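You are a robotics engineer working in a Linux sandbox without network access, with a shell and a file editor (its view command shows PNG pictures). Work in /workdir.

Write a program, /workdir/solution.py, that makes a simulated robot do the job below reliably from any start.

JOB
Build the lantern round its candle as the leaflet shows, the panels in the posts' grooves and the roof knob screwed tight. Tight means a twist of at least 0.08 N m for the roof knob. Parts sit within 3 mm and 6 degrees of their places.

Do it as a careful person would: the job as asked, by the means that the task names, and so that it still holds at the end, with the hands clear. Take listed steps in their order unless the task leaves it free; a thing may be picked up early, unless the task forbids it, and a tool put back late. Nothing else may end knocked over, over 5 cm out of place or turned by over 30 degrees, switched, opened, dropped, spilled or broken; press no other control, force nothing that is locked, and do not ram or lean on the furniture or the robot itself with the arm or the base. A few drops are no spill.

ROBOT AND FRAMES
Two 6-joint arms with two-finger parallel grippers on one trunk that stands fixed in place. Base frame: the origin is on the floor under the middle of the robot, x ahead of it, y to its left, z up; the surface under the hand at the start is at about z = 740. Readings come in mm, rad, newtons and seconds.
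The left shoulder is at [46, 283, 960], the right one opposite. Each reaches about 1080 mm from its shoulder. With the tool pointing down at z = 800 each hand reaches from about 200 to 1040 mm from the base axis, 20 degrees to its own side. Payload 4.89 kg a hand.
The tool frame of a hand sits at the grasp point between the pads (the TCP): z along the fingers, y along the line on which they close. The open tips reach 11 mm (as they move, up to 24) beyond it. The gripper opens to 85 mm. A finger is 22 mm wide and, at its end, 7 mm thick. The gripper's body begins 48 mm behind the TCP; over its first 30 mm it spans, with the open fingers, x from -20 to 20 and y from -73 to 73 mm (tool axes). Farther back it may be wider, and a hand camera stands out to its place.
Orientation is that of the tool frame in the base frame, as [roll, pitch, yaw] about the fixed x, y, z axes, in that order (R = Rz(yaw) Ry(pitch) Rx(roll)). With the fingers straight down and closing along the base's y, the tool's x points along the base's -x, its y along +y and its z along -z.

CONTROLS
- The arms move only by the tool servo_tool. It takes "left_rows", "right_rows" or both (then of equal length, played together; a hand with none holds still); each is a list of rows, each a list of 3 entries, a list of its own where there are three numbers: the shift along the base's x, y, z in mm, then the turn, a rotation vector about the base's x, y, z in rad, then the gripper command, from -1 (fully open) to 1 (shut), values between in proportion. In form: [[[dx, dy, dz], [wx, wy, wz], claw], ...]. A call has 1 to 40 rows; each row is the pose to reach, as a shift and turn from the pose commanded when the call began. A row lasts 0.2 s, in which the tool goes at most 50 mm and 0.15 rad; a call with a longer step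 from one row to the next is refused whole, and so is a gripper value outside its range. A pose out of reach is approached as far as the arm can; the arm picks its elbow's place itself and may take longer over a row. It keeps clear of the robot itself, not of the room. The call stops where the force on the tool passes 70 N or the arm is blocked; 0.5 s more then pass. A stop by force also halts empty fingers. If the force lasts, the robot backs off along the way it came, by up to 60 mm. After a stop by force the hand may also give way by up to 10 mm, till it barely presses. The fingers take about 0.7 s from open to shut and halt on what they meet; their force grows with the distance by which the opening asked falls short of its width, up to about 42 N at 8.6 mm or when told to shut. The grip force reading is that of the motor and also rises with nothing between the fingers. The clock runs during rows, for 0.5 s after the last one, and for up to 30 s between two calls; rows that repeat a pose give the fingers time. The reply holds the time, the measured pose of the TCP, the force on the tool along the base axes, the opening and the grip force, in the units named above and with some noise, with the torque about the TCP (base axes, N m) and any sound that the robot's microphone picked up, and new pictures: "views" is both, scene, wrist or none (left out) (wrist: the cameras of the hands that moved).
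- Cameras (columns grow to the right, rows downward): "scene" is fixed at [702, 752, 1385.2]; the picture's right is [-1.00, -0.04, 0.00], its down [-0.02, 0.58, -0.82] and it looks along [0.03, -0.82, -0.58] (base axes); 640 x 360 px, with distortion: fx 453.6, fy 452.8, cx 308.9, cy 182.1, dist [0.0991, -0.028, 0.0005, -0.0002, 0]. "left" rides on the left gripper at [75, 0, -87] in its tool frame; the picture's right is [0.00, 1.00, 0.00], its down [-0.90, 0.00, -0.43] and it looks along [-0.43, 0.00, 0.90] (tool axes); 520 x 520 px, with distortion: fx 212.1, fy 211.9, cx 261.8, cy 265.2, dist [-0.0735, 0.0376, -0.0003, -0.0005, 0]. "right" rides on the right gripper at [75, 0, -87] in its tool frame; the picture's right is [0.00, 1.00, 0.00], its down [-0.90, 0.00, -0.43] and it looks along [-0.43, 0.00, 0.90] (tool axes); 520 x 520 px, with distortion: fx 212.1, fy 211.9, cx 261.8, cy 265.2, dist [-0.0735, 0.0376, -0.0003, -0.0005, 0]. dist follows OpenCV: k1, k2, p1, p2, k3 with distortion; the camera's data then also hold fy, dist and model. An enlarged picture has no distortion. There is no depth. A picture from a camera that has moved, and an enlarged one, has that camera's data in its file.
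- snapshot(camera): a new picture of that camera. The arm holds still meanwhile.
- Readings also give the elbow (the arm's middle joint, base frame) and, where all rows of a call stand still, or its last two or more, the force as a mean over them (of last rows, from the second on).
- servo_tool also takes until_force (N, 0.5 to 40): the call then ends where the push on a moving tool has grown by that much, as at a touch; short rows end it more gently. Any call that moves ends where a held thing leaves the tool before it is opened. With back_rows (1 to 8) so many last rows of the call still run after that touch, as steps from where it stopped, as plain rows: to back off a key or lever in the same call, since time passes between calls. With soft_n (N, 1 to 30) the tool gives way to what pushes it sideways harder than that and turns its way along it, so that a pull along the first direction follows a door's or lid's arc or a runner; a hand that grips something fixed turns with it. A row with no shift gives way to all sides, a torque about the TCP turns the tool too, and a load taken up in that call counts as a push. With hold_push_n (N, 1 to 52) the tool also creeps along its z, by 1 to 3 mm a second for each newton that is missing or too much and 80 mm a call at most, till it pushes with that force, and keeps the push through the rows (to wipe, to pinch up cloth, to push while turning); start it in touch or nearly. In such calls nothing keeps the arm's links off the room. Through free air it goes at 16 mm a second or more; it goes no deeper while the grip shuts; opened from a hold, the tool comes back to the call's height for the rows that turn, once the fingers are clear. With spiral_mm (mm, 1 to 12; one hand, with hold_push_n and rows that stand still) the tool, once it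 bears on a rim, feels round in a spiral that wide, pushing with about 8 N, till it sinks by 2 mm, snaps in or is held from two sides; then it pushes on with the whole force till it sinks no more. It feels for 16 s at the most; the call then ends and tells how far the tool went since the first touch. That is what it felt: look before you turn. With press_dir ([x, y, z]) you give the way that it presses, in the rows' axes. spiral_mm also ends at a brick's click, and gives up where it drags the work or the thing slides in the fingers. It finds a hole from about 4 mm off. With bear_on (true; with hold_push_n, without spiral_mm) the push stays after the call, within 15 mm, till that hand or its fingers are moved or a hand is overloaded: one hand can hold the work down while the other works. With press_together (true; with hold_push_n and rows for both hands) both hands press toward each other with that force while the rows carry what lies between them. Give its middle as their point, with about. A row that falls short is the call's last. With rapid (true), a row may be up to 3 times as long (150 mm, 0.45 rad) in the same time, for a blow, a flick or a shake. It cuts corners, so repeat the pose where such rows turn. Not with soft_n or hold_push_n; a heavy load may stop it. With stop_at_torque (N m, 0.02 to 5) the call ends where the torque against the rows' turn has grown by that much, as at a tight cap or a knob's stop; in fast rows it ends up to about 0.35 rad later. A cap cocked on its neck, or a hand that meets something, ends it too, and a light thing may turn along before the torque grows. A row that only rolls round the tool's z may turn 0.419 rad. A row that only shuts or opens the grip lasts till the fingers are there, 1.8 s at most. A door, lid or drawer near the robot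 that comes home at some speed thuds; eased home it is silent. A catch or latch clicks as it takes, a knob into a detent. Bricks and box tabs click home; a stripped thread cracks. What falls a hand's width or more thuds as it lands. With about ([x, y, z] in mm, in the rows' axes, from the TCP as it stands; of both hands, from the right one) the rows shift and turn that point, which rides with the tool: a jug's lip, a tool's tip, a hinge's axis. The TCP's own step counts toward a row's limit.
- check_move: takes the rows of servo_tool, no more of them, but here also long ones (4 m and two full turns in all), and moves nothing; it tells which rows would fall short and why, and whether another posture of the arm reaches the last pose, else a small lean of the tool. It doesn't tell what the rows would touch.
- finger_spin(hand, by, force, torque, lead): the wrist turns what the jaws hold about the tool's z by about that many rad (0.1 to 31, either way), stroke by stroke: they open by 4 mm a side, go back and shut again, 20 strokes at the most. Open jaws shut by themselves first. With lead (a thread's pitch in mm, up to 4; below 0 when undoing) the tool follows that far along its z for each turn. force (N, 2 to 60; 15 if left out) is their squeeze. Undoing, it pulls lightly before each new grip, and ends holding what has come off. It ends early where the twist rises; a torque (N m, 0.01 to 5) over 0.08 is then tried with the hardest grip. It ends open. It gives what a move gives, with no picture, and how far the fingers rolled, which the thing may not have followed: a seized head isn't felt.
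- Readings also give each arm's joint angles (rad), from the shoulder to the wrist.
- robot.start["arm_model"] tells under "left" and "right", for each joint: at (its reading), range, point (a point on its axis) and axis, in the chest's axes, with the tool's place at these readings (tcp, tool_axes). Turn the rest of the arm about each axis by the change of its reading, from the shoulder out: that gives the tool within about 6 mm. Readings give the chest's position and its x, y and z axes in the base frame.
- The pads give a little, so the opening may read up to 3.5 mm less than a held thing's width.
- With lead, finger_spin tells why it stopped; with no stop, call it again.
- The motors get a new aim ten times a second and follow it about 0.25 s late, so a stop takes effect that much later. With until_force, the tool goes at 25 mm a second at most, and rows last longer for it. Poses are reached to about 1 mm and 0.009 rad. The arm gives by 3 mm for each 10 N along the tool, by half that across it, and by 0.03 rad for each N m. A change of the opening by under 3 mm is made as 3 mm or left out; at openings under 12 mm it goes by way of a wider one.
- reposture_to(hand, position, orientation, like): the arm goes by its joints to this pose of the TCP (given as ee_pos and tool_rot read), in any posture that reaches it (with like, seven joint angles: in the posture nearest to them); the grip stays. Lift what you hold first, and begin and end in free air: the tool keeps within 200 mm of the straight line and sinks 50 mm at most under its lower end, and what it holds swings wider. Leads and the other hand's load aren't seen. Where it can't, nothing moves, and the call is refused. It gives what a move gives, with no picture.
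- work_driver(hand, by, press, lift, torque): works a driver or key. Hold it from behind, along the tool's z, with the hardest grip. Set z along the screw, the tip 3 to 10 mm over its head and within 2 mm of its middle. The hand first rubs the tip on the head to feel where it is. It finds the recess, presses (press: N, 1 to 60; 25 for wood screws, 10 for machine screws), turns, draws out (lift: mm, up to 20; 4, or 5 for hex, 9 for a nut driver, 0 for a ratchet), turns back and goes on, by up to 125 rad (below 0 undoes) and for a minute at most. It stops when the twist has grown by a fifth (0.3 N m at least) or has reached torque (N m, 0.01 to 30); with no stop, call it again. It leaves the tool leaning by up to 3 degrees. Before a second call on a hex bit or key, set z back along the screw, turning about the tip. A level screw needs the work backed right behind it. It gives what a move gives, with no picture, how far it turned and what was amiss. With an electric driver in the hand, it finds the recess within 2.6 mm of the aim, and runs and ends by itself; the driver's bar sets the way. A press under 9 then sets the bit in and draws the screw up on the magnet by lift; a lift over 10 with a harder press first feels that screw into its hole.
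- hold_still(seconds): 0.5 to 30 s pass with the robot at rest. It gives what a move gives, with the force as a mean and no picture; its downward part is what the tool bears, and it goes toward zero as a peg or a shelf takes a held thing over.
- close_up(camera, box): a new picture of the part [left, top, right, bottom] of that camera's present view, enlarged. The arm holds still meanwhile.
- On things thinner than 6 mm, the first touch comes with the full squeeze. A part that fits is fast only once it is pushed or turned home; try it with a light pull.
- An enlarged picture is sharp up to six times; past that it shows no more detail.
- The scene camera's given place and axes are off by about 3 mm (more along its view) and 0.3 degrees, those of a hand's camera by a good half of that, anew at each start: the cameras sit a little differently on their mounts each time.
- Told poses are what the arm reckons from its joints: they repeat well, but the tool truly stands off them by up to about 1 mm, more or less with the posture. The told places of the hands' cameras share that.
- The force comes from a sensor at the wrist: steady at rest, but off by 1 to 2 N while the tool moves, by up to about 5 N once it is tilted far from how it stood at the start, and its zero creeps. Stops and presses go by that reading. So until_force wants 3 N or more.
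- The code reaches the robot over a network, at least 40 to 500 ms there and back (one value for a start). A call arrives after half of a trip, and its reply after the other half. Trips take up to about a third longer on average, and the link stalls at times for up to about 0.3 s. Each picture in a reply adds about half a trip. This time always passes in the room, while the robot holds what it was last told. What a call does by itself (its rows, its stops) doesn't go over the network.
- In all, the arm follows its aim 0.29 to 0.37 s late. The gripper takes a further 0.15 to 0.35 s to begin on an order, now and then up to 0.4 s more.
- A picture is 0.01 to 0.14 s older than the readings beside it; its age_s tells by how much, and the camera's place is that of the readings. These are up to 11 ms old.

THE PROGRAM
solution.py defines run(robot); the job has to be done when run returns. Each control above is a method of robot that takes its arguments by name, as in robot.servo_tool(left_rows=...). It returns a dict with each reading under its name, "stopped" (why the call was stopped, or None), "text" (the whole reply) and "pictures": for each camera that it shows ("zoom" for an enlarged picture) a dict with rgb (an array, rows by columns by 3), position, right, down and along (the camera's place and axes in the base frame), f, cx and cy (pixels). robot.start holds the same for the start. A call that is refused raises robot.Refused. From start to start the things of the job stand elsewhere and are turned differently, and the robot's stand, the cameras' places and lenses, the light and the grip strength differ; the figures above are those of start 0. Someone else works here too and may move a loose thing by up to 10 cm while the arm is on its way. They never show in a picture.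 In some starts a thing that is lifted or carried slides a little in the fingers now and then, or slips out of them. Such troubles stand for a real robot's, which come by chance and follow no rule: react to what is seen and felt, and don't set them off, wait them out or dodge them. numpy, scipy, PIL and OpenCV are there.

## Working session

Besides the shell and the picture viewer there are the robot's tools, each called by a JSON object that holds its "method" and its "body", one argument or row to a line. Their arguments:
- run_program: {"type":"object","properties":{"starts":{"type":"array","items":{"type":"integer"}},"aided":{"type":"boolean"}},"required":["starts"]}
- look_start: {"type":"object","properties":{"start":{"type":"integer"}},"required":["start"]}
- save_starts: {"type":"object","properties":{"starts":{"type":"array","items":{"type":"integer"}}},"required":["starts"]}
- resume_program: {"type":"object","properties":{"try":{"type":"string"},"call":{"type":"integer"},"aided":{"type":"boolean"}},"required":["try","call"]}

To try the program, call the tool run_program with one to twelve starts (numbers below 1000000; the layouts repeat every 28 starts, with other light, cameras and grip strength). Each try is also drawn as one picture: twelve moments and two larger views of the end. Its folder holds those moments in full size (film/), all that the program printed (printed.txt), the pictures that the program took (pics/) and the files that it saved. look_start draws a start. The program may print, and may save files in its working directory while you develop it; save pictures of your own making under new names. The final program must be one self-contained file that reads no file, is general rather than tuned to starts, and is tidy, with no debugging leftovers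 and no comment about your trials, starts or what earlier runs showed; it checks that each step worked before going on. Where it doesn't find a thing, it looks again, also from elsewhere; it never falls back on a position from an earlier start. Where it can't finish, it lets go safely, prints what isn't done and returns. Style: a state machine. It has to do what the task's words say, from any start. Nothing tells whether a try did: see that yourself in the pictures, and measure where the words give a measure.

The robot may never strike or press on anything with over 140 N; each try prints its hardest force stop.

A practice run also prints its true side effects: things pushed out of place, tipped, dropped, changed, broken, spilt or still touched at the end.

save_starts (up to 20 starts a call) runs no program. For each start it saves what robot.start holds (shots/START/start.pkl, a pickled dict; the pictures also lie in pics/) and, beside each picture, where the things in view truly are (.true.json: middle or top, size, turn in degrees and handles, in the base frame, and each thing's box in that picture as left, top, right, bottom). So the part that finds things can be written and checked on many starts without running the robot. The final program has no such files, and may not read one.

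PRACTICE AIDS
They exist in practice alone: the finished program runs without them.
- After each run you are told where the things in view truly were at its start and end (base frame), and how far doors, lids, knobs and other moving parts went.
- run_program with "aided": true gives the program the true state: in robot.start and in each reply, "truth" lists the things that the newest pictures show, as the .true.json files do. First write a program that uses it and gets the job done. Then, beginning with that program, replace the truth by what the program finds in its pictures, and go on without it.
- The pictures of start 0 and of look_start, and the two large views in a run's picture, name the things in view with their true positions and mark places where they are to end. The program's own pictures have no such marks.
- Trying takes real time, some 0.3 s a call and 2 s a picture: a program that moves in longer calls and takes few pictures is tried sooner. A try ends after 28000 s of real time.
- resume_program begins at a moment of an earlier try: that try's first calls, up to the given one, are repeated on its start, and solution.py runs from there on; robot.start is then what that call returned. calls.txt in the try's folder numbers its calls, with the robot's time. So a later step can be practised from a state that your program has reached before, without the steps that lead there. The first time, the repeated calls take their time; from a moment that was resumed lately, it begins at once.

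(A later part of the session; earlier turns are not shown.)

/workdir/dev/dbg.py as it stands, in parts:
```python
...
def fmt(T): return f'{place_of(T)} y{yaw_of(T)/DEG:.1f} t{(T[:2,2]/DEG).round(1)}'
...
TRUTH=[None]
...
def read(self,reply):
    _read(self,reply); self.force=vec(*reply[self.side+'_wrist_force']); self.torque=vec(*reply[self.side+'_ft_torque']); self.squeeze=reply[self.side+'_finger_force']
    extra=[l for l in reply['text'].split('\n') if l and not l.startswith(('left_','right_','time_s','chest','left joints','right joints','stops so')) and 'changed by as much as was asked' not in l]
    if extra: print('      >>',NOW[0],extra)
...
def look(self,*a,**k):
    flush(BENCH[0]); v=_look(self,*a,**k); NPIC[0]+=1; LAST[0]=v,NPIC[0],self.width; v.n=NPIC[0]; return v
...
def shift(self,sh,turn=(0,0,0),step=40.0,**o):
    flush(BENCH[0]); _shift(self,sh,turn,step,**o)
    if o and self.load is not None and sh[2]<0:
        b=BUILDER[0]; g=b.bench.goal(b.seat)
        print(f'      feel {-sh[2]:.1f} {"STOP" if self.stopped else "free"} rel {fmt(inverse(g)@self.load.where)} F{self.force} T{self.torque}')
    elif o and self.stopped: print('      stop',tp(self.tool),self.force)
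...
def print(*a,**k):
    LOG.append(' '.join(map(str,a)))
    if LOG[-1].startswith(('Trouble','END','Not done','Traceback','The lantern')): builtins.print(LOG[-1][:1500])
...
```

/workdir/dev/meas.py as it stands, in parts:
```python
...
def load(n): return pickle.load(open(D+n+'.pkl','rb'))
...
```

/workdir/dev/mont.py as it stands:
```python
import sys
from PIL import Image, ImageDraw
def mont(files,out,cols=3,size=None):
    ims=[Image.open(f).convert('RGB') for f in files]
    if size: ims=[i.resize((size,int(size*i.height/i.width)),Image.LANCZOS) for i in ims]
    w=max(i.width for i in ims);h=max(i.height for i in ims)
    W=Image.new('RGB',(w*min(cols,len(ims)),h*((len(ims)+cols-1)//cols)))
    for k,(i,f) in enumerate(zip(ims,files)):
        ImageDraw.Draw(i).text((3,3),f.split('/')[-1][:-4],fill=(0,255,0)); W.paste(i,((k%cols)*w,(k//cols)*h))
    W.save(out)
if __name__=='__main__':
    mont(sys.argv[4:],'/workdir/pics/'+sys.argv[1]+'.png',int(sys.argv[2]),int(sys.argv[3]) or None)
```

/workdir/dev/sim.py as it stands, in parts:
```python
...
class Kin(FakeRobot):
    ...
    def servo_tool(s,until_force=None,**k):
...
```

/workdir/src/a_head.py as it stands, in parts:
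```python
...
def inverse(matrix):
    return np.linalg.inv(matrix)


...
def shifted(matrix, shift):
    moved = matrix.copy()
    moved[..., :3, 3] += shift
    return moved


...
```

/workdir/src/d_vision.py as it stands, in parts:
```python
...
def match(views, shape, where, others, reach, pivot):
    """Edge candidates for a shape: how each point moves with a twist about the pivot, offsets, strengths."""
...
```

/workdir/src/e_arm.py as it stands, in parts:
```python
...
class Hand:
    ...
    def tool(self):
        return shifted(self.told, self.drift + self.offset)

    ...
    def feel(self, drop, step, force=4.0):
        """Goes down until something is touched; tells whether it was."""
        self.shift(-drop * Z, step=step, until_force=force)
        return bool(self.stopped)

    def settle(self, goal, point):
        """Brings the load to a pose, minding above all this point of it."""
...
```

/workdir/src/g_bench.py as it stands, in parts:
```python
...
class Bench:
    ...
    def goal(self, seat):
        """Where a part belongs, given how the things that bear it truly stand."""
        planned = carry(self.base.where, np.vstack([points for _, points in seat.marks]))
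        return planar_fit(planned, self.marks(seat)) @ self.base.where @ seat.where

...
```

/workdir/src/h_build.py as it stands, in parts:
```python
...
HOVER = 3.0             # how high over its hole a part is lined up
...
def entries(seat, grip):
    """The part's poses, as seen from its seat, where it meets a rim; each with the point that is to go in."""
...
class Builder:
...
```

View /workdir/pics/m1.png

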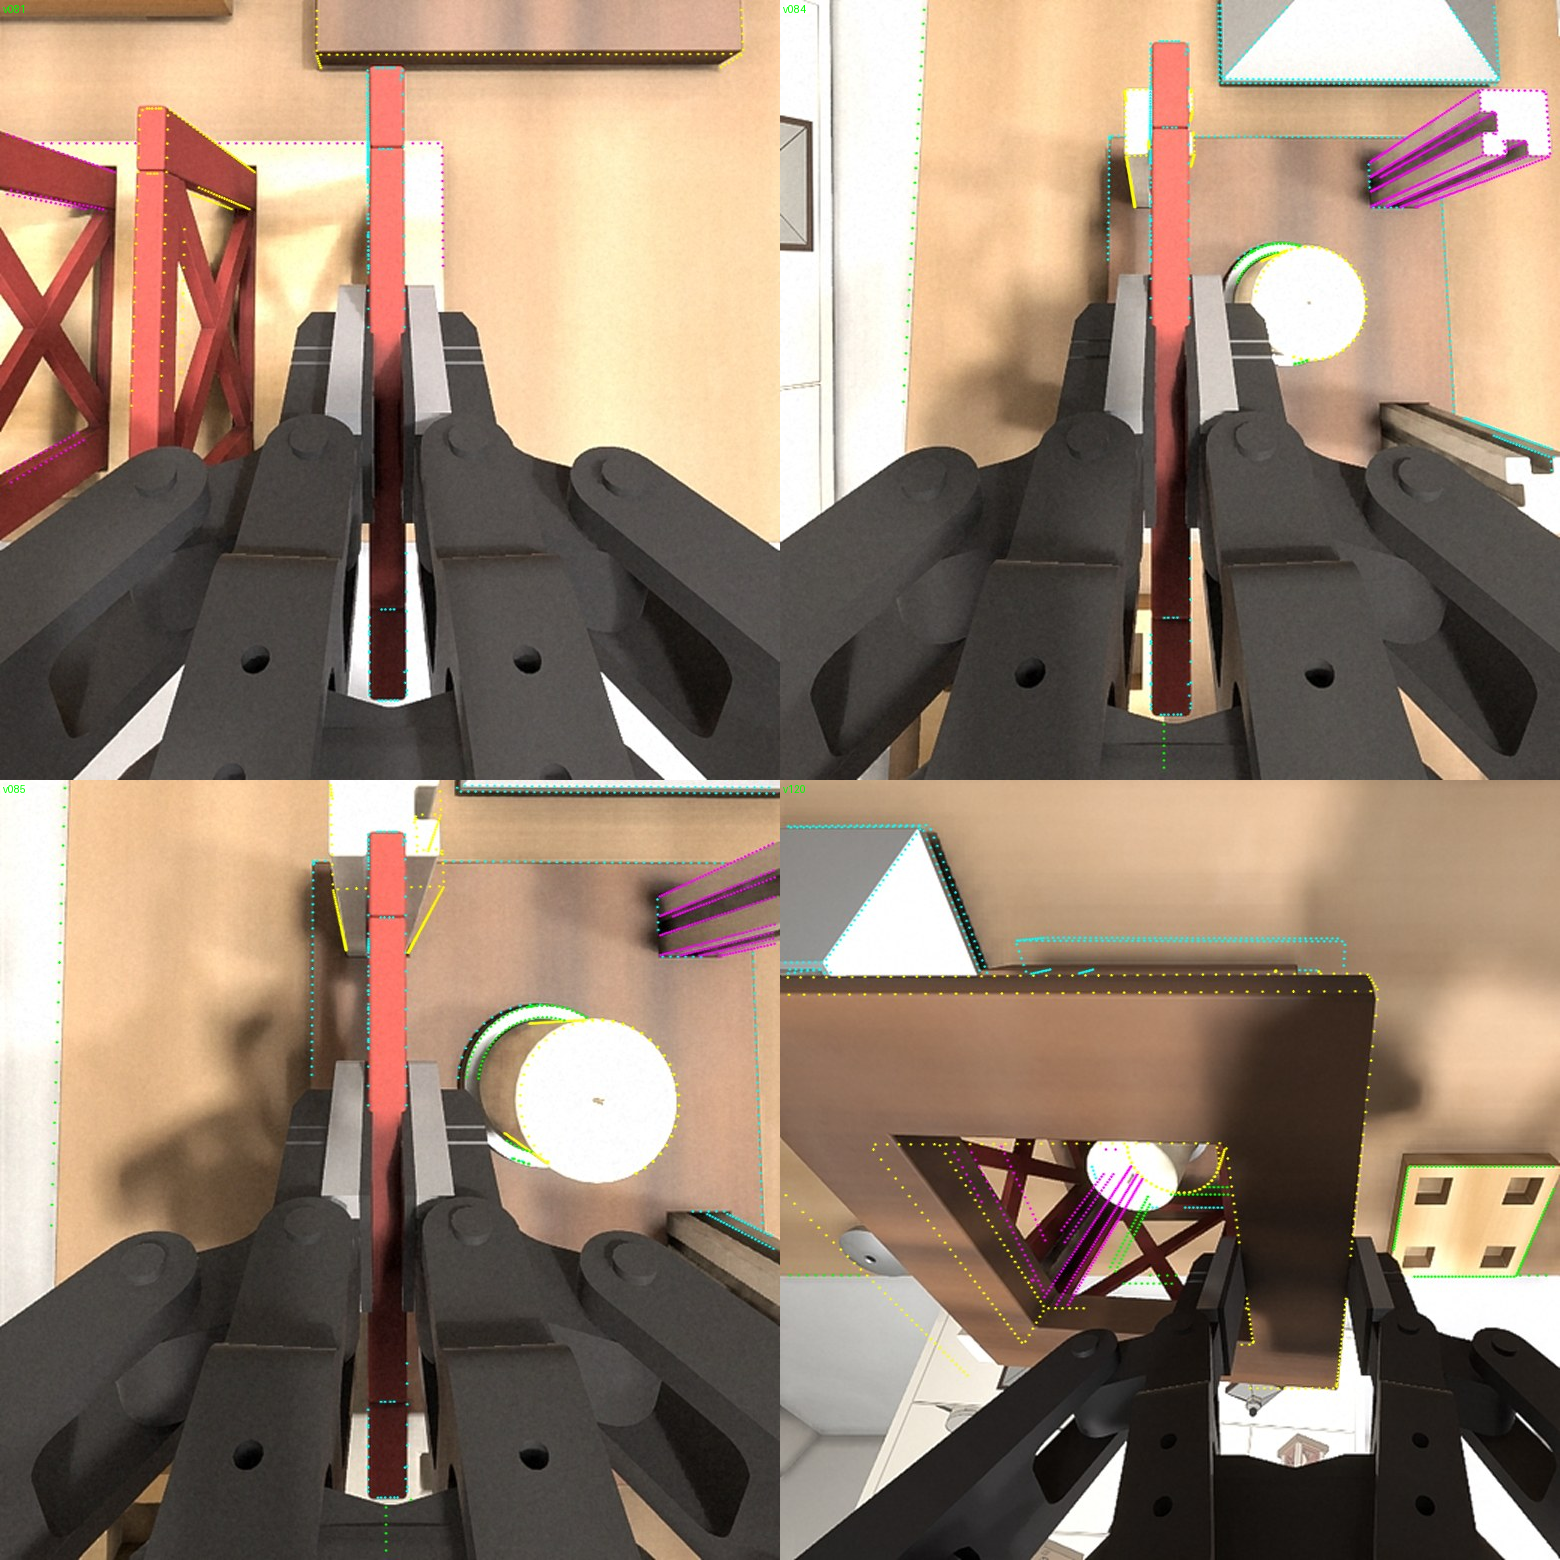

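```bash
cd /workdir/dev && ls; cat build.sh; cat res*.py res*.sh mkres* 2>/dev/null | cut -c1-200 | head -40; grep -n "post" ../runs/018_start65/log.txt | grep -B2 -A12 "13\.[0-9]*\] r" | cut -c1-170 | head -40; awk '/==================== knob/{c++} c==1' ../runs/018_start67/log.txt | grep -E "feel|TRUE knob|tighten"
```

```text
an6.py
build.sh
cal.py
dbg.py
dims.py
ed.py
kin.py
knobfit.py
lib.py
m2.py
meas.py
mont.py
rep.py
sim.py
st1.py
st2.py
stop_survey.py
t1.py
t10.py
t2.py
t3.py
t4.py
t5.py
t6.py
t7.py
t8.py
t9.py
x1.py
x2.py
x3.py
x4.py
x5.py
x6.py
x7.py
x_lib.py
#!/bin/bash
cd /workdir; cat src/[a-z]_*.py > solution.py; for f in "$@"; do cat dev/$f >> solution.py; done; python3 -m py_compile solution.py
        TRUE knob [851.0, -318.0, 777.0] yaw 11.0 tilt 0 | off [0.2 0.9 0.5] 0.0 mine tilt 0.1
        TRUE knob [774.0, 34.0, 1020.0] yaw 112.0 tilt 0 | off [ 0.2 -0.7  1. ] 0.0 mine tilt 0.3
        TRUE knob [774.0, 34.0, 1007.0] yaw 111.0 tilt 0 | off [-0.   0.1  0. ] 0.0 mine tilt 0.4
      feel 9.5 STOP rel [-0.05 -0.02  2.45] y-0.5 t[0.1 0.2] F[0.7 0.3 0.9] T[-0.02  0.12  0.03]
        TRUE knob [774.0, 34.0, 1008.0] yaw 112.0 tilt 0 | off [0.1 0.  0.7] 0.0 mine tilt 0.2
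      feel 9.5 STOP rel [-0.33  0.03  1.91] y-0.3 t[ 0.1 -0.3] F[0.4 0.7 1.1] T[-0.01 -0.01  0.03]
      feel 9.5 STOP rel [ 0.32  0.27 -0.27] y-0.2 t[ 0.1 -0.1] F[0.3 0.3 1.3] T[-0.04  0.01  0.03]
      feel 6.5 STOP rel [ 0.24  0.31 -0.27] y-0.2 t[ 0.1 -0.2] F[0.7 0.1 1.3] T[-0.01  0.05  0.02]
[464 t783 r1224] tighten
```

```bash
cd /workdir/dev && head -c 1500 x7.py; echo; echo ----; cat stop_survey.py; cat ed.py; awk '/==================== post/{c++} c>=1' ../runs/018_start65/log.txt | grep -E "====|post .* n6|TRUE post|feel" | cut -c1-170 | sed -n 1,70p | grep -A14 -B3 -E "\-1[0-9]\.[0-9]+\] r"; grep -n -A3 "^44[0-9]\| 44[0-9] " ../runs/019_start71/calls.txt | head -20
```

```text
def run(robot):
    L=Hand(robot,'left'); R=Hand(robot,'right')
    b=[vec(*t['centre']) for t in robot.start['truth'] if t['name']=='top frame'][0]+(67,-192,0); b[2]=749
    for H in (L,R): H.shift((0,0,1085-H.tool[2,3]))
    L.move(L.home)
    R.move(tool_pose((800,-200,1085))); keep(R.look(box((560,-700,749),(1030,300,749))),'first')
    for H in (L,R):
        H.move(tool_pose(b+(15,H.sign*235,336)))
        keep(H.look(box(b+(-205,H.sign*-10,0),b+(225,H.sign*480,0))),H.side)
        for k,(y0,y1) in enumerate([(-10,250),(220,480)]): keep(H.look(box(b+(-205,H.sign*y0,0),b+(225,H.sign*y1,0))),H.side+str(k))

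----
def STOP_AT(self,name):
    if name=='choose':
        b=place_of(self.bench.base.where)
        builtins.print('base',b.round(1),'|','; '.join(f'{t.kind.name[:7]} {(place_of(t.where)-b*(1,1,0)).round().astype(int)} {yaw_of(t.where)/DEG:.0f}' for t in self.bench.things[2:]))
        return True
def sub(f,a,b):
    f='/workdir/'+f; s=open(f).read(); assert s.count(a)==1,(f,s.count(a),a); open(f,'w').write(s.replace(a,b))
def cut(f,start,end,new):
    f='/workdir/'+f; s=open(f).read(); assert s.count(start)==1,(f,s.count(start),start); i=s.index(start); j=s.index(end,i+1) if end else len(s); open(f,'w').write(s[:i]+new+s[j:])
        TRUE post [918.0, 97.0, 836.0] yaw -90.0 tilt 1 | off [ -0.7   1.5 -14.3] 0.1 mine tilt 0.5
    v059 post 0.58 n6 d[-0.08 -0.14 -0.04] r[-0.1 -1.7  0.1] at [837.14  -8.8  793.85] y-179.7 t[-1.6  0.4]
    v059 post 0.67 n6 d[ 0.09 -0.74 -3.1 ] r[ 0.9 -1.6  0.2] at [837.18  -7.27 790.77] y-179.6 t[-1.6 -0.5]
    v059 post 0.66 n6 d[  0.16   5.7  -10.36] r[ 4.  -0.6 -1.7] at [834.9    6.24 783.67] y178.5 t[-0.5 -3.7]
        TRUE post [836.0, -8.0, 849.0] yaw -180.0 tilt 3 | off [  0.8  -0.  -11.7] -0.2 mine tilt 1.7
    v060 post 0.69 n6 d[ 0.19 -1.17 -0.13] r[ 0.1 -0.9  0.2] at [836.96  -9.28 786.06] y-179.9 t[-2.  -0.2]
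    v060 post 0.76 n6 d[ 0.06  0.71 -8.06] r[ 1.3 -0.8 -0.8] at [836.46  -4.66 778.12] y179.2 t[-1.9 -1.4]
    v060 post 0.80 n6 d[  0.3   -1.89 -10.33] r[-0.2 -1.  -1. ] at [837.08 -10.89 775.88] y178.9 t[-2.   0.2]
        TRUE post [835.0, -8.0, 849.0] yaw -180.0 tilt 3 | off [ 0.8 -1.4  1. ] 0.9 mine tilt 2.4
      feel 9.5 STOP rel [ 2.13  0.64 16.85] y0.2 t[-0.5  0.2] F[ 0.3 -1.   0.3] T[ 0.19 -0.14  0.  ]
    v061 post 0.86 n6 d[-0.22 -0.55  0.12] r[-0.6  0.1  0.1] at [832.62 -10.78 781.89] y179.8 t[0.8 0.5]
    v061 post 0.91 n6 d[-0.01 -2.29 -1.44] r[-1.2 -0.   0.5] at [833.06 -13.92 780.36] y-179.8 t[0.7 1. ]
        TRUE post [834.0, -9.0, 853.0] yaw -180.0 tilt 2 | off [0.  3.6 2.7] -0.2 mine tilt 1.2
      feel 9.5 STOP rel [-0.54  0.94 14.46] y0.2 t[ 0.3 -0.4] F[-0.9 -0.7  0. ] T[ 0.05 -0.17  0.01]
      feel 8.5 free rel [-0.84  0.74  5.86] y0.2 t[ 0.3 -0.4] F[-0.4 -0.6 -0.1] T[ 0.07 -0.1   0.01]
      feel 12.4 STOP rel [-1.04  1.14 -2.44] y0.2 t[ 0.3 -0.4] F[ 0.3 -1.   0.3] T[ 0.09 -0.06 -0.02]
        TRUE post [833.0, -7.0, 831.0] yaw -180.0 tilt 0 | off [0.5 1.6 0. ] 0.0 mine tilt 0.0
==================== post left [918.2 165.6 893.4] yaw -90 lean 20 -> [ 828.5 -124.3  901.4] yaw -0 lean 20
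        TRUE post [918.0, 163.0, 823.0] yaw 0.0 tilt 0 | off [-0.   1.9  0. ] 0.3 mine tilt 0.0
    v067 post 0.93 n6 d[-0.08 -0.8  -0.08] r[ 0.1 -0.1 -0.2] at [918.44 161.52 780.65] y-0.5 t[-0.  -0.1]
    v067 post 0.93 n6 d[-0.08 -1.11 -0.21] r[ 0.2 -0.1 -0.1] at [918.44 161.48 780.52] y-0.5 t[-0.  -0.2]
        TRUE post [918.0, 164.0, 851.0] yaw 0.0 tilt 0 | off [-0.3  2.4  0.3] 0.5 mine tilt 0.2
440:440 774.6 s servo_tool
441:441 774.8 s close_up
442:442 778.6 s servo_tool
443:443 780.8 s servo_tool
444:444 780.9 s close_up
445:445 784.1 s servo_tool
446:446 784.3 s close_up
447:447 786.6 s servo_tool
448:448 788.8 s servo_tool
449:449 790.0 s servo_tool
450-450 790.1 s close_up
451-451 793.5 s servo_tool
452-452 795.7 s servo_tool
```

```bash
cd /workdir/dev && cat > res.py <<'E'
import sys,pickle,base64
S=pickle.load(open(f'/workdir/runs/{sys.argv[1]}/snaps.pkl','rb')); d=S[int(sys.argv[2])]; print(d['state'])
open('/workdir/dev/_res.py','w').write('import base64\nRESUME=pickle.loads(base64.b64decode(%r))\n'%base64.b64encode(pickle.dumps(d)))
E
cat > x8.py <<'E'
def enter(self):
    bench,hand,seat=self.bench,self.hand,self.seat
    entry,point=entries(seat,inverse(hand.grip))[0]
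    def rel(): return fmt(inverse(bench.goal(seat))@self.part.where)
    across=hand.tool[:3,1]
    for off in 6,-6:
        hand.settle(shifted(bench.goal(seat)@entry,HOVER*Z+off*across),point)
        hand.feel(HOVER+6,1.5); builtins.print('sound',off,rel()); hand.shift(4*Z)
    hand.settle(shifted(bench.goal(seat)@entry,HOVER*Z+OFF*across),point)
    hand.feel(HOVER+6,1.5); builtins.print('peck',rel())
    for k in range(2):
        r=self.robot.servo_tool(right_rows=[[[0,0,0],[0,0,0],hand.claw]]*2,hold_push_n=8,spiral_mm=3)
        hand.read(r); hand.aim=hand.told; builtins.print(r['text'][-700:],r['stopped'],r['time_s'],rel())
        hand.look(self.part.corners,30); builtins.print([(t['name'],t['centre'],t['tilt']) for t in TRUTH[0] if t['name'] in('roof knob','lantern roof','lantern base','cupola dome')])
Builder.enter=enter
OFF=2.5
E
python3 res.py 019_start71 444 && ./build.sh dbg.py _res.py x8.py; python3 - <<'E'
import pickle
S=pickle.load(open('/workdir/runs/019_start71/snaps.pkl','rb')); print(S[444]['hands'][1]['grip'])
E
```

```text
enter
[[-7.65697839e-01 -6.43200450e-01 -5.48401084e-16  5.48584619e-01]
 [-6.43199635e-01  7.65696868e-01 -1.59265292e-03  6.34172711e-02]
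 [ 1.02439507e-03 -1.21949090e-03 -9.99998732e-01  2.47873288e+01]
 [ 0.00000000e+00  0.00000000e+00  0.00000000e+00  1.00000000e+00]]
```

{"method": "resume_program", "body": {
  "try": "019_start71",
  "call": 444,
  "aided": true
}}

```text
start 71: the program ran to its end; ended at 827 s after 12 calls; force stops 0; side effects: lantern knob is still touched; picture: runs/020_start71/film.png
truly, at the start (base frame, mm): candle dish middle [676.0, -26.0, 757.0], turned -162.0 degrees; pillar candle middle [900.0, -273.0, 787.0], turned -76.0 degrees; corner post middle [902.0, 213.0, 823.0], turned -90.0 degrees; crossed panel middle [820.0, 350.0, 810.0], turned -90.0 degrees; corner post middle [902.0, 147.0, 823.0], turned -180.0 degrees; crossed panel middle [870.0, 350.0, 810.0], turned -90.0 degrees; corner post middle [968.0, 213.0, 823.0], turned 0.0 degrees; crossed panel middle [920.0, 350.0, 810.0], turned -90.0 degrees; corner post middle [968.0, 147.0, 823.0], turned -90.0 degrees; crossed panel middle [970.0, 350.0, 810.0], turned -90.0 degrees; top frame middle [768.0, 177.0, 758.0], turned -90.0 degrees; lantern roof middle [775.0, -205.0, 792.0], turned -90.0 degrees; cupola dome middle [959.0, -371.0, 756.0], turned 34.0 degrees; roof knob middle [878.0, -396.0, 762.0], turned -114.0 degrees
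truly, at the end (base frame, mm): candle dish middle [825.0, -16.0, 781.0], turned -163.0 degrees; pillar candle middle [825.0, -16.0, 816.0], turned -77.0 degrees; corner post middle [766.0, 42.0, 831.0], turned -91.0 degrees; crossed panel middle [882.0, -18.0, 837.0], turned -91.0 degrees; corner post middle [881.0, -75.0, 831.0], turned 89.0 degrees; crossed panel middle [824.0, 42.0, 837.0], turned 179.0 degrees; corner post middle [765.0, -74.0, 831.0], turned -1.0 degrees; crossed panel middle [766.0, -17.0, 837.0], turned 89.0 degrees; corner post middle [882.0, 41.0, 831.0], turned 179.0 degrees; crossed panel middle [823.0, -74.0, 836.0], turned -1.0 degrees; top frame middle [823.0, -16.0, 904.0], turned -91.0 degrees; lantern roof middle [823.0, -16.0, 948.0], turned -91.0 degrees; cupola dome middle [823.0, -15.0, 974.0], turned 33.0 degrees; roof knob middle [823.0, -16.0, 1000.0], turned -33.0 degrees; lantern base middle [825.0, -16.0, 764.0], turned -91.0 degrees; lantern work board middle [835.0, -15.0, 754.0], turned -90.0 degrees
sound 6 [-3.93  4.55  5.45] y0.1 t[-0.1  0.3]
sound -6 [ 3.95 -4.48  5.45] y0.1 t[0.  0.4]
peck [-1.32  0.95  4.45] y0.1 t[0.  0.4]
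.4
left_finger_force: 0.0
left_joint angles: [-0.11, -0.241, 0.0, 1.946, 1.703, 1.571, -0.112]
left_elbow: [-39.9, 402.0, 1373.0]
right_ee_pos: [825.5, -15.6, 1014.4]
right_tool_rot: [-3.131, 0.002, -2.456]
right_wrist_force: [-1.9, 0.2, 7.3]
right_mean force: [0.31, -0.14, 7.26]
right_ft_torque: [-0.05, 0.0, 0.0]
right_grip_width: 26.3
right_finger_force: 36.5
right_joint angles: [0.333, 1.077, 0.0, 0.25, 1.332, 1.58, -0.353]
right_elbow: [410.8, -290.9, 1160.9]
right joints allow a turn about the tool's z of: [3.316, -2.618]
the right tool went since the first touch: [1.3, -1.0, -2.7]
chest position: [-0.2, -0.1, 960.1]
chest axes: [[1.0, 0.0, 0.0003], [0.0, 1.0, 0.0], [-0.0003, 0.0, 1.0]] None 809.6 [-0.32  0.5   1.65] y-0.0 t[-0.4  0.3]
[('lantern roof', [825.0, -15.0, 948.0], 0), ('cupola dome', [825.0, -15.0, 974.0], 0), ('roof knob', [825.0, -15.0, 1000.0], 0), ('lantern base', [825.0, -16.0, 764.0], 0)]
0.4
left_finger_force: 0.1
left_joint angles: [-0.11, -0.241, 0.0, 1.946, 1.703, 1.571, -0.112]
left_elbow: [-39.9, 402.0, 1373.0]
right_ee_pos: [822.8, -16.0, 1014.2]
right_tool_rot: [-3.131, 0.002, -2.469]
right_wrist_force: [1.7, 1.4, 7.5]
right_mean force: [-0.89, 0.83, 7.49]
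right_ft_torque: [-0.13, 0.0, 0.0]
right_grip_width: 26.3
right_finger_force: 35.9
right_joint angles: [0.333, 1.052, 0.0, 0.3, 1.358, 1.581, -0.339]
right_elbow: [406.0, -291.9, 1170.9]
right joints allow a turn about the tool's z of: [3.316, -2.618]
the right tool went since the first touch: [-2.7, -0.5, 0.0]
chest position: [-0.1, -0.1, 960.1]
chest axes: [[1.0, 0.0, 0.0002], [0.0, 1.0, 0.0], [-0.0002, 0.0, 1.0]] None 826.8 [-2.95  0.06  1.49] y-0.8 t[-0.4  0.3]
[('lantern roof', [823.0, -16.0, 948.0], 0), ('cupola dome', [823.0, -15.0, 974.0], 0), ('roof knob', [823.0, -16.0, 1000.0], 0), ('lantern base', [825.0, -16.0, 764.0], 0)]
Not done: knob not in its place; roof knob not tight
END 456 calls 148 pics t827 r1023 built 14
```

```bash
cd /workdir/dev && cat > st3.py <<'E'
import sys,re,glob
for run in sorted(sum([glob.glob('/workdir/runs/'+a) for a in sys.argv[1:]],[])):
    L=open(run+'/log.txt').read().split('\n'); st=None; seq=[]; out=[]
    for l in L+['[ end']:
        if l.startswith('===='): name=l.split()[1]; lean=l.split()[-1]
        if l.startswith('['):
            if st=='lower' and sum(s[0]=='S' for s in seq)>1 or st=='lower' and abs(float(seq[-1][1:]))>1.2: out.append(f"{name}({lean}):{' '.join(seq)}")
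            st=l.split()[-1]; seq=[]
        m=re.match(r' +feel \S+ (\S)\S+ rel \[(.*?)\]',l)
        if m: seq.append(m[1]+f'{float(m[2].split()[2]):.1f}')
    if out: print(run[-11:],' | '.join(out[:6]))
E
python3 st3.py '017*' '018*' '019*'; grep -E "dish|feel|^\[" ../runs/019_start61/log.txt | awk '/==== dish/{c=1} c' | head -50 | cut -c1-170
```

```text
/017_start0 post(20):f5.5 S3.6 S3.6 S3.7 S3.2 | post(20):f6.3 S3.5 S3.2 S3.4 S3.4 | post(20):f5.8 S4.2 S4.4 S4.4 S4.3 | post(20):f5.4 S3.0 S2.8 S2.8 S2.7
017_start31 panel(38):f6.4 S-2.7 | panel(20):f6.0 S-2.7
017_start36 panel(30):f5.4 S-3.0 | panel(20):f5.1 S-3.1 | panel(0):f5.9 S-3.0
018_start60 panel(0):f5.9 S2.1
018_start65 post(10):f5.9 S-2.4
018_start70 panel(0):f6.1 S2.5 S1.5
018_start81 dish(20):S2.6 S0.0
018_start82 roof(10):S1.3
019_start56 panel(30):f5.8 S3.4 S1.3 | knob(0):f-8.9 f-15.2 f-24.1 f-34.7
019_start59 panel(-30):S33.1 S25.3 S22.0 S17.4 | panel(-30):S60.0 S53.5 S47.5 S41.5 | panel(-30):S64.1 S51.2 S47.0 S15.4 | panel(-38):f6.0 S-1.9 | panel(30):S30.6 S23.1 S18.1 S15.7 | panel(20):S33.5 S23.8 S19.6 S18.2
019_start61 candle(10):S1.4 | knob(0):S1.4
019_start62 panel(10):f5.6 S3.0 S1.7 | knob(0):S1.3
019_start71 panel(-30):S28.7 S23.2 f6.6 S-1.1
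019_start78 panel(0):S28.9 S22.9 S21.8 S19.2
019_start80 knob(0):f-9.2 f-16.1 f-24.4 f-35.4
==================== dish right [ 978.  -311.7  775.6] yaw -0 lean 8 -> [773.1  33.7 802.3] yaw -0 lean 20
[46 t89 r238] view_seat
[48 t108 r240] sight
    v032 dish 0.98 n5 d[-1.86  0.15  0.36] r[-0.   0.5  0. ] at [ 972.37 -311.59  746.29] y-0.0 t[12.6  0. ]
[52 t111 r244] pick
    v035 dish 0.93 n5 d[-0.21  0.16  0.04] r[-0.1  0.1  0. ] at [ 972.15 -311.44  746.22] y-0.1 t[12.7  0.1]
    v036 dish 0.87 n6 d[-0.09 -0.3   0.37] r[-0.2  0.2  0.1] at [ 972.26 -311.84  759.54] y0.0 t[12.9  0.5]
    v036 dish 0.86 n6 d[-0.19 -0.3   0.48] r[-0.1  0.3  0.3] at [ 972.14 -311.84  759.66] y0.3 t[13.   0.4]
        TRUE dish [975.0, -311.0, 767.0] yaw 62.0 tilt 13 | off [ 0.8  0.7 -0.9] 0.0 mine tilt 13.0
[60 t124 r258] bring
    v037 dish 0.85 n6 d[ 0.03 -0.03 -0.01] r[ 0. -0.  0.] at [775.84  34.87 793.46] y0.2 t[0.1 0.3]
    v037 dish 0.85 n6 d[ 0.04 -0.03 -0.02] r[ 0. -0.  0.] at [775.85  34.87 793.45] y0.2 t[0.1 0.3]
        TRUE dish [776.0, 35.0, 801.0] yaw 62.0 tilt 0 | off [ 0.2  0.  -1. ] 0.0 mine tilt 0.2
[63 t130 r267] enter
    v038 dish 0.88 n6 d[-0.04  0.03  0.04] r[-0. -0.  0.] at [774.8   35.16 782.1 ] y0.2 t[0.1 0.3]
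    v038 dish 0.88 n6 d[-0.05  0.03  0.05] r[-0. -0.  0.] at [774.79  35.16 782.1 ] y0.2 t[0.1 0.3]
        TRUE dish [775.0, 35.0, 790.0] yaw 62.0 tilt 0 | off [ 0.2 -0.3 -0.6] 0.0 mine tilt 0.3
      feel 9.5 STOP rel [-0.98 -0.32  3.84] y-0.2 t[0.2 0.2] F[ 0.2  1.3 -0.1] T[-0.13  0.08 -0.03]
    v039 dish 0.63 n6 d[-0.85 -0.06 -0.74] r[-0.1 -0.7 -0. ] at [776.96  34.95 781.41] y0.2 t[-0.6  0.4]
    v039 dish 0.86 n6 d[-0.59 -0.    0.28] r[ 0.1 -4.2  0.1] at [778.36  35.09 782.35] y0.3 t[-4.1  0.2]
    v039 dish 0.87 n6 d[-0.55 -0.    0.24] r[ 0.1 -4.3  0.1] at [778.43  35.09 782.31] y0.3 t[-4.2  0.2]
        TRUE dish [778.0, 35.0, 790.0] yaw 62.0 tilt 4 | off [ 0.4 -0.1 -1. ] 0.0 mine tilt 4.0
      feel 9.5 STOP rel [-0.23  0.13  3.46] y-0.1 t[-0.2 -0.3] F[0.7 0.9 0. ] T[-0.15  0.1  -0.04]
    v040 dish 0.46 n6 d[-0.   -0.16 -0.14] r[-0.1  0.2  0. ] at [776.86  34.41 782.49] y0.3 t[ 0.  -0.1]
    v040 dish 0.88 n6 d[-0.69 -0.01  0.36] r[ 0.1 -6.4  0.1] at [778.29  34.62 782.81] y0.4 t[-6.6 -0.4]
        TRUE dish [778.0, 35.0, 790.0] yaw 62.0 tilt 6 | off [ 0.6  0.2 -1. ] 0.0 mine tilt 6.6
      feel 9.5 STOP rel [ 0.94 -0.19  5.27] y0.1 t[-0.2 -0. ] F[ 0.3  0.7 -0.7] T[-0.12  0.01 -0.02]
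    v041 dish 0.74 n6 d[0.15 0.03 0.62] r[ 0.1 -1.  -0. ] at [777.95  36.04 783.11] y0.4 t[-1.3  0. ]
    v041 dish 0.90 n6 d[-0.24  0.    0.14] r[ 0.1 -3.6  0.1] at [778.37  36.03 782.52] y0.5 t[-3.8 -0.1]
        TRUE dish [778.0, 36.0, 790.0] yaw 62.0 tilt 4 | off [ 0.5  0.2 -1.2] 0.0 mine tilt 3.8
      feel 9.5 STOP rel [-0.38  0.27  4.77] y0.2 t[-0.   0.2] F[-0.1 -0.2 -0.3] T[ 0.01 -0.03  0.  ]
    v042 dish 0.76 n6 d[0.15 0.03 0.45] r[ 0.1 -0.9  0. ] at [778.07  35.27 782.81] y0.5 t[-1.   0.1]
    v042 dish 0.93 n6 d[-0.19  0.    0.16] r[ 0.1 -2.8  0.1] at [778.33  35.26 782.42] y0.6 t[-2.9  0.1]
        TRUE dish [778.0, 36.0, 790.0] yaw 62.0 tilt 2 | off [ 0.   0.6 -0.8] 0.0 mine tilt 2.8
      feel 9.5 free rel [-0.63  0.05  1.03] y-0.2 t[ 0.3 -0.1] F[-0.4 -0.3  2.9] T[0.03 0.   0.01]
[87 t162 r301] lower
      feel 7.5 STOP rel [-0.18  0.07  0.42] y-0.1 t[ 0.2 -0.2] F[ 0.  -0.3 -0.2] T[-0.06 -0.06  0.  ]
[88 t164 r305] release
    v043 dish 0.97 n2 d[-0.07 -0.06 -0.  ] r[0. 0. 0.] at [775.57  35.42 773.  ] y0.2 t[0. 0.]
    v043 dish 0.97 n2 d[-0.07 -0.06 -0.  ] r[0. 0. 0.] at [775.57  35.42 773.  ] y0.2 t[0. 0.]
[91 t167 r309] choose
[91 t167 r309] choose
[91 t167 r309] view_seat
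    v044 dish 0.99 n2 d[-0.76  0.36 -0.  ] r[0. 0. 0.] at [775.42  35.53 773.  ] y0.1 t[0. 0.]
[94 t170 r313] sight
[97 t174 r319] pick
[105 t188 r330] bring
[108 t193 r334] enter
      feel 9.5 free rel [0.69 0.28 4.58] y0.3 t[ 0.3 -0.1] F[-0.4  0.2 -0.7] T[-0.04 -0.05  0.02]
[114 t201 r345] lower
```

```bash
cd /workdir/dev && awk '/==================== panel/{c++} c==3' ../runs/019_start78/log.txt | cut -c1-170 | head -64;  awk '/==================== panel/{c++} c==4' ../runs/019_start78/log.txt | cut -c1-170 | head -30
```

```text
==================== panel left [868.8 350.9 866.2] yaw 90 lean 0 -> [773.8  43.9 892.2] yaw -0 lean 0
[273 t446 r640] view_seat
    v097 lantern 0.92 n3 d[-0.56  0.07  0.  ] r[0. 0. 0.] at [773.29 -13.82 749.  ] y-0.1 t[0. 0.]
    v097 post 1.00 n3 d[ 0.12 -0.04  0.  ] r[ 0.   0.  -0.3] at [831.32  43.83 761.  ] y-179.8 t[0. 0.]
    v097 post 0.99 n3 d[ 0.23 -0.17  0.  ] r[0.  0.  0.1] at [715.46  44.03 761.  ] y-89.9 t[0. 0.]
        TRUE post [717.0, -73.0, 831.0] yaw 0.0 tilt 0 | off [ 1.7 -0.8  0. ] -0.0 mine tilt 0.0
        TRUE panel [774.0, -74.0, 836.0] yaw 180.0 tilt 0 | off [ 1.  -1.6 -0.5] -0.1 mine tilt 0.0
        TRUE post [833.0, -73.0, 831.0] yaw 90.0 tilt 0 | off [ 1.6 -0.8  0. ] 0.5 mine tilt 0.0
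        TRUE post [717.0, 43.0, 831.0] yaw -90.0 tilt 0 | off [ 1.5 -1.   0. ] -0.1 mine tilt 0.0
        TRUE panel [833.0, -15.0, 836.0] yaw 90.0 tilt 0 | off [ 1.5 -1.  -0.5] -0.4 mine tilt 0.0
        TRUE base [775.0, -15.0, 764.0] yaw -90.0 tilt 0 | off [ 1.7 -1.2  0. ] 0.1 mine tilt 0.0
[276 t451 r645] sight
    v098 panel 0.96 n3 d[ 0.31 -0.49  0.  ] r[0.  0.  0.1] at [869.14 350.39 753.  ] y-90.0 t[0. 0.]
[279 t456 r650] pick
    v100 panel 0.86 n3 d[-0.16  0.25  0.  ] r[0. 0. 0.] at [868.97 350.64 753.  ] y-90.0 t[0. 0.]
    v101 panel 0.94 n6 d[0.17 0.16 0.23] r[-0.1  0.2  0.1] at [868.9  350.61 781.31] y-89.8 t[0.2 0.2]
    v101 panel 0.96 n6 d[ 0.15 -0.94  1.78] r[-1.4  0.2  0.1] at [868.84 347.33 782.9 ] y-89.8 t[0.2 1.4]
        TRUE panel [870.0, 350.0, 839.0] yaw -90.0 tilt 0 | off [ 1.  -0.7  0.1] -0.1 mine tilt 0.2
[287 t468 r660] bring
    v102 panel 0.91 n6 d[-0.18 -0.12 -0.09] r[-0.2 -0.2 -0.1] at [773.78  44.22 916.23] y179.7 t[-0.3  0. ]
    v102 panel 0.94 n6 d[-0.82 -0.11  1.11] r[-0.2  0.9 -0.1] at [771.27  44.14 917.44] y179.7 t[0.7 0.1]
    v102 lantern 0.91 n3 d[ 0.33 -0.1   0.  ] r[0.  0.  0.1] at [773.69 -13.92 749.  ] y-0.0 t[0. 0.]
        TRUE panel [774.0, 43.0, 974.0] yaw 180.0 tilt 0 | off [ 0.6 -1.1  0.3] 0.4 mine tilt 0.3
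[290 t474 r672] enter
    v103 panel 0.93 n6 d[0.21 0.09 0.01] r[0.2 0.1 0.1] at [772.17  44.35 908.2 ] y-179.6 t[ 4.5 -0.2]
    v103 panel 0.93 n6 d[0.22 0.09 0.01] r[0.2 0.1 0.1] at [772.15  44.34 908.2 ] y-179.6 t[ 4.6 -0.2]
    v103 lantern 0.93 n3 d[0.03 0.27 0.  ] r[0.  0.  0.1] at [773.78 -13.65 749.  ] y0.0 t[0. 0.]
        TRUE panel [777.0, 43.0, 966.0] yaw -180.0 tilt 4 | off [ 0.4 -1.2  0.3] -0.3 mine tilt 4.6
      feel 9.5 free rel [  1.39   0.5  119.77] y0.3 t[-4.6  0.2] F[ 0.  -0.9  0.2] T[ 0.14 -0.01  0.01]
    v104 panel 0.90 n6 d[ 0.01 -0.07  0.  ] r[-0.2  0.  -0. ] at [775.63  44.05 900.08] y-179.7 t[4.6 0. ]
    v104 panel 0.95 n6 d[-0.75 -0.02  1.24] r[-0.1  1.  -0.1] at [773.22  44.33 901.46] y-179.7 t[ 5.5 -0.1]
    v104 lantern 0.91 n3 d[ 0.26 -0.29  0.  ] r[0. 0. 0.] at [774.05 -13.94 749.  ] y0.1 t[0. 0.]
        TRUE panel [781.0, 43.0, 957.0] yaw -180.0 tilt 4 | off [ 2.4 -1.3 -1.5] -0.3 mine tilt 5.6
      feel 9.5 free rel [ -1.7    0.25 111.27] y-0.3 t[-4.5  0.1] F[ 0.2 -0.8  0.2] T[0.14 0.02 0.01]
[300 t489 r691] lower
      feel 105.6 STOP rel [ 0.03  0.04 28.88] y0.1 t[-0.2 -0.2] F[ 0.8 -0.7 -2.6] T[0.11 0.09 0.02]
    v105 panel 0.93 n6 d[ 0.52  0.03 -0.24] r[0.1 0.  0. ] at [774.7   43.71 808.15] y-179.7 t[0.2 0.2]
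    v105 panel 0.91 n6 d[ 1.11  0.02 -1.03] r[ 0.1 -0.5  0.1] at [776.19  43.68 807.35] y-179.7 t[-0.3  0.2]
    v105 lantern 0.67 n3 d[-0.34  0.1   0.  ] r[0.  0.  0.3] at [774.05 -13.84 749.  ] y0.4 t[0. 0.]
        TRUE post [836.0, 43.0, 831.0] yaw 180.0 tilt 3 | off [ 4.4 -1.3  0. ] -0.7 mine tilt 0.0
        TRUE post [835.0, -73.0, 831.0] yaw 90.0 tilt 2 | off [ 2.3 -1.2  0. ] 0.0 mine tilt 0.0
        TRUE panel [777.0, 43.0, 865.0] yaw -180.0 tilt 1 | off [ 2.2 -1.  -0.4] -0.2 mine tilt 0.3
        TRUE post [714.0, 43.0, 831.0] yaw -90.0 tilt 3 | off [-1.7 -0.5  0. ] -0.6 mine tilt 0.0
        TRUE panel [836.0, -15.0, 837.0] yaw 89.0 tilt 2 | off [ 3.7 -1.5  0.5] -1.9 mine tilt 0.0
      feel 26.3 STOP rel [-0.81  0.22 22.9 ] y-0.2 t[-0.1 -0.2] F[ 0.4 -0.7 -3.3] T[ 0.08 -0.09  0.04]
    v106 panel 0.90 n6 d[-0.41  0.08  0.11] r[ 0.2 -0.2 -0. ] at [774.42  44.06 801.7 ] y-179.7 t[-0.1  0.1]
    v106 panel 0.90 n6 d[ 0.02  0.05 -0.66] r[ 0.1 -0.9 -0. ] at [776.16  43.9  800.94] y-179.7 t[-0.9  0.2]
    v106 lantern 0.69 n3 d[-0.33  0.25  0.  ] r[0.  0.  0.1] at [773.79 -13.58 749.  ] y0.5 t[0. 0.]
        TRUE post [836.0, 43.0, 831.0] yaw 180.0 tilt 3 | off [ 4.7 -1.6  0. ] -0.7 mine tilt 0.0
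        TRUE post [835.0, -73.0, 831.0] yaw 90.0 tilt 2 | off [ 2.5 -1.6  0. ] -0.1 mine tilt 0.0
        TRUE panel [776.0, 43.0, 858.0] yaw -180.0 tilt 1 | off [ 1.8 -1.1 -1.4] -0.2 mine tilt 0.1
        TRUE post [713.0, 43.0, 831.0] yaw -90.0 tilt 3 | off [-2.4 -0.7  0. ] -0.6 mine tilt 0.0
        TRUE panel [836.0, -15.0, 837.0] yaw 89.0 tilt 3 | off [ 4.  -1.8  0.5] -1.9 mine tilt 0.0
      feel 18.6 STOP rel [ 0.23 -0.24 21.75] y-0.1 t[-0.1 -0. ] F[ 0.4 -0.8 -2.1] T[0.17 0.01 0.06]
    v107 panel 0.86 n6 d[-0.06  0.01 -0.01] r[ 0.1 -0.1  0. ] at [773.15  44.58 800.41] y-179.7 t[-0.1 -0.1]
    v107 panel 0.85 n6 d[ 0.29 -0.02 -0.55] r[ 0.  -0.6  0. ] at [774.35  44.49 799.87] y-179.6 t[-0.6 -0. ]
    v107 lantern 0.67 n3 d[-1.53  0.65  0.  ] r[0.  0.  0.5] at [772.75 -12.92 749.  ] y1.0 t[0. 0.]
        TRUE dish [774.0, -14.0, 781.0] yaw -53.0 tilt 0 | off [ 1.7 -0.9 -0.5] 0.0 mine tilt 0.0
        TRUE candle [774.0, -14.0, 816.0] yaw -21.0 tilt 0 | off [ 1.4 -1.1 -1. ] 0.0 mine tilt 0.0
        TRUE panel [774.0, -73.0, 836.0] yaw -180.0 tilt 0 | off [ 0.5 -1.5 -0.5] -1.2 mine tilt 0.0
        TRUE post [835.0, 44.0, 832.0] yaw -180.0 tilt 3 | off [ 5.3 -1.8  1. ] -1.2 mine tilt 0.0
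        TRUE post [835.0, -72.0, 831.0] yaw 90.0 tilt 2 | off [ 3.1 -1.7  0. ] -0.5 mine tilt 0.0
        TRUE panel [775.0, 43.0, 857.0] yaw -180.0 tilt 1 | off [ 1.9 -1.5 -1.1] -0.3 mine tilt 0.0
        TRUE post [712.0, 44.0, 832.0] yaw -90.0 tilt 4 | off [-1.9  0.1  1. ] -1.1 mine tilt 0.0
==================== panel left [818.9 350.9 866.2] yaw 90 lean 0 -> [714.6 -14.3 892.2] yaw -89 lean 0
[317 t514 r745] view_seat
    v110 lantern 0.88 n3 d[-0.05  0.98  0.  ] r[ 0.   0.  -0.3] at [772.39 -11.93 749.  ] y1.1 t[0. 0.]
    v110 post 1.00 n3 d[ 0.12 -0.11  0.  ] r[ 0.   0.  -0.2] at [713.54  44.64 761.  ] y-89.0 t[0. 0.]
    v110 post 0.91 n3 d[ 0.16 -0.01  0.  ] r[0.  0.  1.4] at [715.77 -71.47 761.  ] y2.6 t[0. 0.]
        TRUE candle [773.0, -14.0, 816.0] yaw -21.0 tilt 0 | off [ 0.8 -2.1 -1. ] 0.0 mine tilt 0.0
        TRUE panel [774.0, -72.0, 836.0] yaw -179.0 tilt 0 | off [ 0.7 -1.5 -0.5] -0.3 mine tilt 0.0
        TRUE post [830.0, 45.0, 831.0] yaw -179.0 tilt 0 | off [ 0.7 -1.9  0. ] -0.3 mine tilt 0.0
        TRUE post [832.0, -71.0, 831.0] yaw 91.0 tilt 0 | off [ 0.3 -1.8  0. ] 0.4 mine tilt 0.0
        TRUE panel [772.0, 44.0, 836.0] yaw -179.0 tilt 0 | off [ 0.5 -2.1 -0.5] -0.3 mine tilt 0.0
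        TRUE post [714.0, 43.0, 831.0] yaw -89.0 tilt 0 | off [ 0.5 -1.6  0. ] 0.0 mine tilt 0.0
        TRUE base [773.0, -14.0, 764.0] yaw -89.0 tilt 0 | off [ 0.6 -2.1  0. ] -0.1 mine tilt 0.0
[320 t520 r754] sight
    v111 panel 0.96 n3 d[ 0.37 -0.39  0.  ] r[0.  0.  0.1] at [819.26 350.52 753.  ] y90.0 t[0. 0.]
[323 t528 r761] pick
    v113 panel 0.83 n3 d[-0.06  0.16  0.  ] r[0. 0. 0.] at [819.2  350.67 753.  ] y90.1 t[0. 0.]
    v114 panel 0.96 n6 d[0.01 0.15 0.13] r[-0.1  0.2 -0. ] at [818.93 350.37 780.41] y90.2 t[0.1 0.1]
    v114 panel 0.98 n6 d[-0.   -0.77  1.57] r[-1.3  0.2 -0.1] at [818.99 347.26 781.88] y90.1 t[0.1 1.3]
        TRUE panel [820.0, 350.0, 838.0] yaw -90.0 tilt 0 | off [ 1.  -0.6  0. ] -0.1 mine tilt 0.2
[331 t540 r770] bring
    v115 panel 0.94 n6 d[-0.08  0.16  0.52] r[ 0.8 -0.   0.1] at [714.17 -11.38 917.14] y-88.7 t[ 0.2 -0.8]
    v115 panel 0.90 n6 d[-0.07  0.25  0.87] r[ 1. -0.  0.] at [714.21 -11.03 917.49] y-88.7 t[ 0.1 -0.9]
    v115 lantern 0.90 n3 d[-0.29  0.01  0.  ] r[0. 0. 0.] at [772.09 -11.89 749.  ] y1.1 t[0. 0.]
        TRUE dish [773.0, -13.0, 781.0] yaw -53.0 tilt 0 | off [ 1.3 -1.  -0.5] 0.0 mine tilt 0.0
        TRUE post [716.0, -73.0, 831.0] yaw 1.0 tilt 0 | off [ 0.5 -1.5  0. ] -1.6 mine tilt 0.0
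        TRUE panel [715.0, -14.0, 974.0] yaw 91.0 tilt 0 | off [ 0.6 -1.8 -0.5] -0.2 mine tilt 0.8
        TRUE post [832.0, -71.0, 831.0] yaw 91.0 tilt 0 | off [ 0.6 -1.9  0. ] 0.3 mine tilt 0.0
        TRUE panel [772.0, 44.0, 836.0] yaw -179.0 tilt 0 | off [ 0.8 -2.2 -0.5] -0.3 mine tilt 0.0
        TRUE post [714.0, 43.0, 831.0] yaw -89.0 tilt 0 | off [ 0.8 -1.6  0. ] -0.0 mine tilt 0.0
        TRUE panel [831.0, -13.0, 836.0] yaw 91.0 tilt 0 | off [ 0.7 -2.1 -0.5] -0.6 mine tilt 0.0
```

```bash
cd /workdir/dev && python3 mont.py m1 2 780 ../runs/019_start78/v103.jpg ../runs/019_start78/v104.jpg ../runs/019_start78/v105.jpg ../runs/019_start78/v109.jpg;  awk '/==================== panel/{c++} c==3' ../runs/019_start78/log.txt | cut -c1-170 | sed -n '65,100p'
```

```text
        TRUE panel [835.0, -15.0, 837.0] yaw 90.0 tilt 3 | off [ 4.1 -2.9  0.5] -1.4 mine tilt 0.0
        TRUE base [774.0, -15.0, 764.0] yaw -90.0 tilt 0 | off [ 1.2 -2.1  0. ] -1.0 mine tilt 0.0
      feel 16.4 STOP rel [-0.09 -0.03 19.18] y-0.6 t[0. 0.] F[ 0.2 -0.6 -2.2] T[ 0.1  -0.02  0.07]
    v108 panel 0.89 n6 d[-0.06 -0.02 -0.05] r[ 0.1 -0.1 -0. ] at [772.52  45.1  798.03] y-179.6 t[-0.1 -0.1]
    v108 panel 0.91 n6 d[ 0.25 -0.05 -0.45] r[ 0.  -0.4  0. ] at [773.37  44.98 797.62] y-179.6 t[-0.5 -0. ]
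    v108 lantern 0.66 n3 d[-0.69  0.28  0.  ] r[0.  0.  0.4] at [772.43 -12.64 749.  ] y1.3 t[0. 0.]
        TRUE dish [773.0, -14.0, 781.0] yaw -53.0 tilt 0 | off [ 1.  -1.2 -0.5] 0.0 mine tilt 0.0
        TRUE candle [773.0, -14.0, 816.0] yaw -21.0 tilt 0 | off [ 0.7 -1.4 -1. ] 0.0 mine tilt 0.0
        TRUE post [835.0, 44.0, 832.0] yaw -179.0 tilt 4 | off [ 6.  -2.4  1. ] -0.6 mine tilt 0.0
        TRUE post [835.0, -71.0, 831.0] yaw 91.0 tilt 3 | off [ 3.  -1.4  0. ] 0.1 mine tilt 0.0
        TRUE panel [774.0, 44.0, 855.0] yaw -180.0 tilt 1 | off [ 1.9 -0.9 -0.6] -0.3 mine tilt 0.1
        TRUE post [711.0, 44.0, 832.0] yaw -89.0 tilt 4 | off [-2.2  0.2  1. ] -0.5 mine tilt 0.0
        TRUE panel [835.0, -14.0, 837.0] yaw 90.0 tilt 3 | off [ 4.4 -2.6  0.5] -1.8 mine tilt 0.0
        TRUE base [774.0, -14.0, 764.0] yaw -89.0 tilt 0 | off [ 1.6 -1.4  0. ] -0.3 mine tilt 0.0
[314 t511 r740] release
    v109 panel 0.85 n3 d[0.19 0.34 0.  ] r[0.  0.  0.3] at [771.31  45.44 779.  ] y-178.4 t[0. 0.]
    v109 panel 0.71 n3 d[-1.72  0.22  0.  ] r[0.  0.  1.1] at [769.98  45.8  798.68] y-178.5 t[-0.3 -0.3]
    v109 panel 0.85 n3 d[0.19 0.34 0.  ] r[0.  0.  0.3] at [771.31  45.44 779.  ] y-178.4 t[0. 0.]
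        TRUE post [830.0, 45.0, 831.0] yaw -179.0 tilt 0 | off [ 1.  -1.4  0. ] -0.6 mine tilt 0.0
        TRUE panel [772.0, 44.0, 836.0] yaw -179.0 tilt 0 | off [ 0.7 -1.4 -0.5] -0.6 mine tilt 0.0
        TRUE panel [831.0, -13.0, 836.0] yaw 91.0 tilt 0 | off [ 0.4 -1.6 -0.5] -0.8 mine tilt 0.0
[317 t514 r745] choose
[317 t514 r745] choose
```

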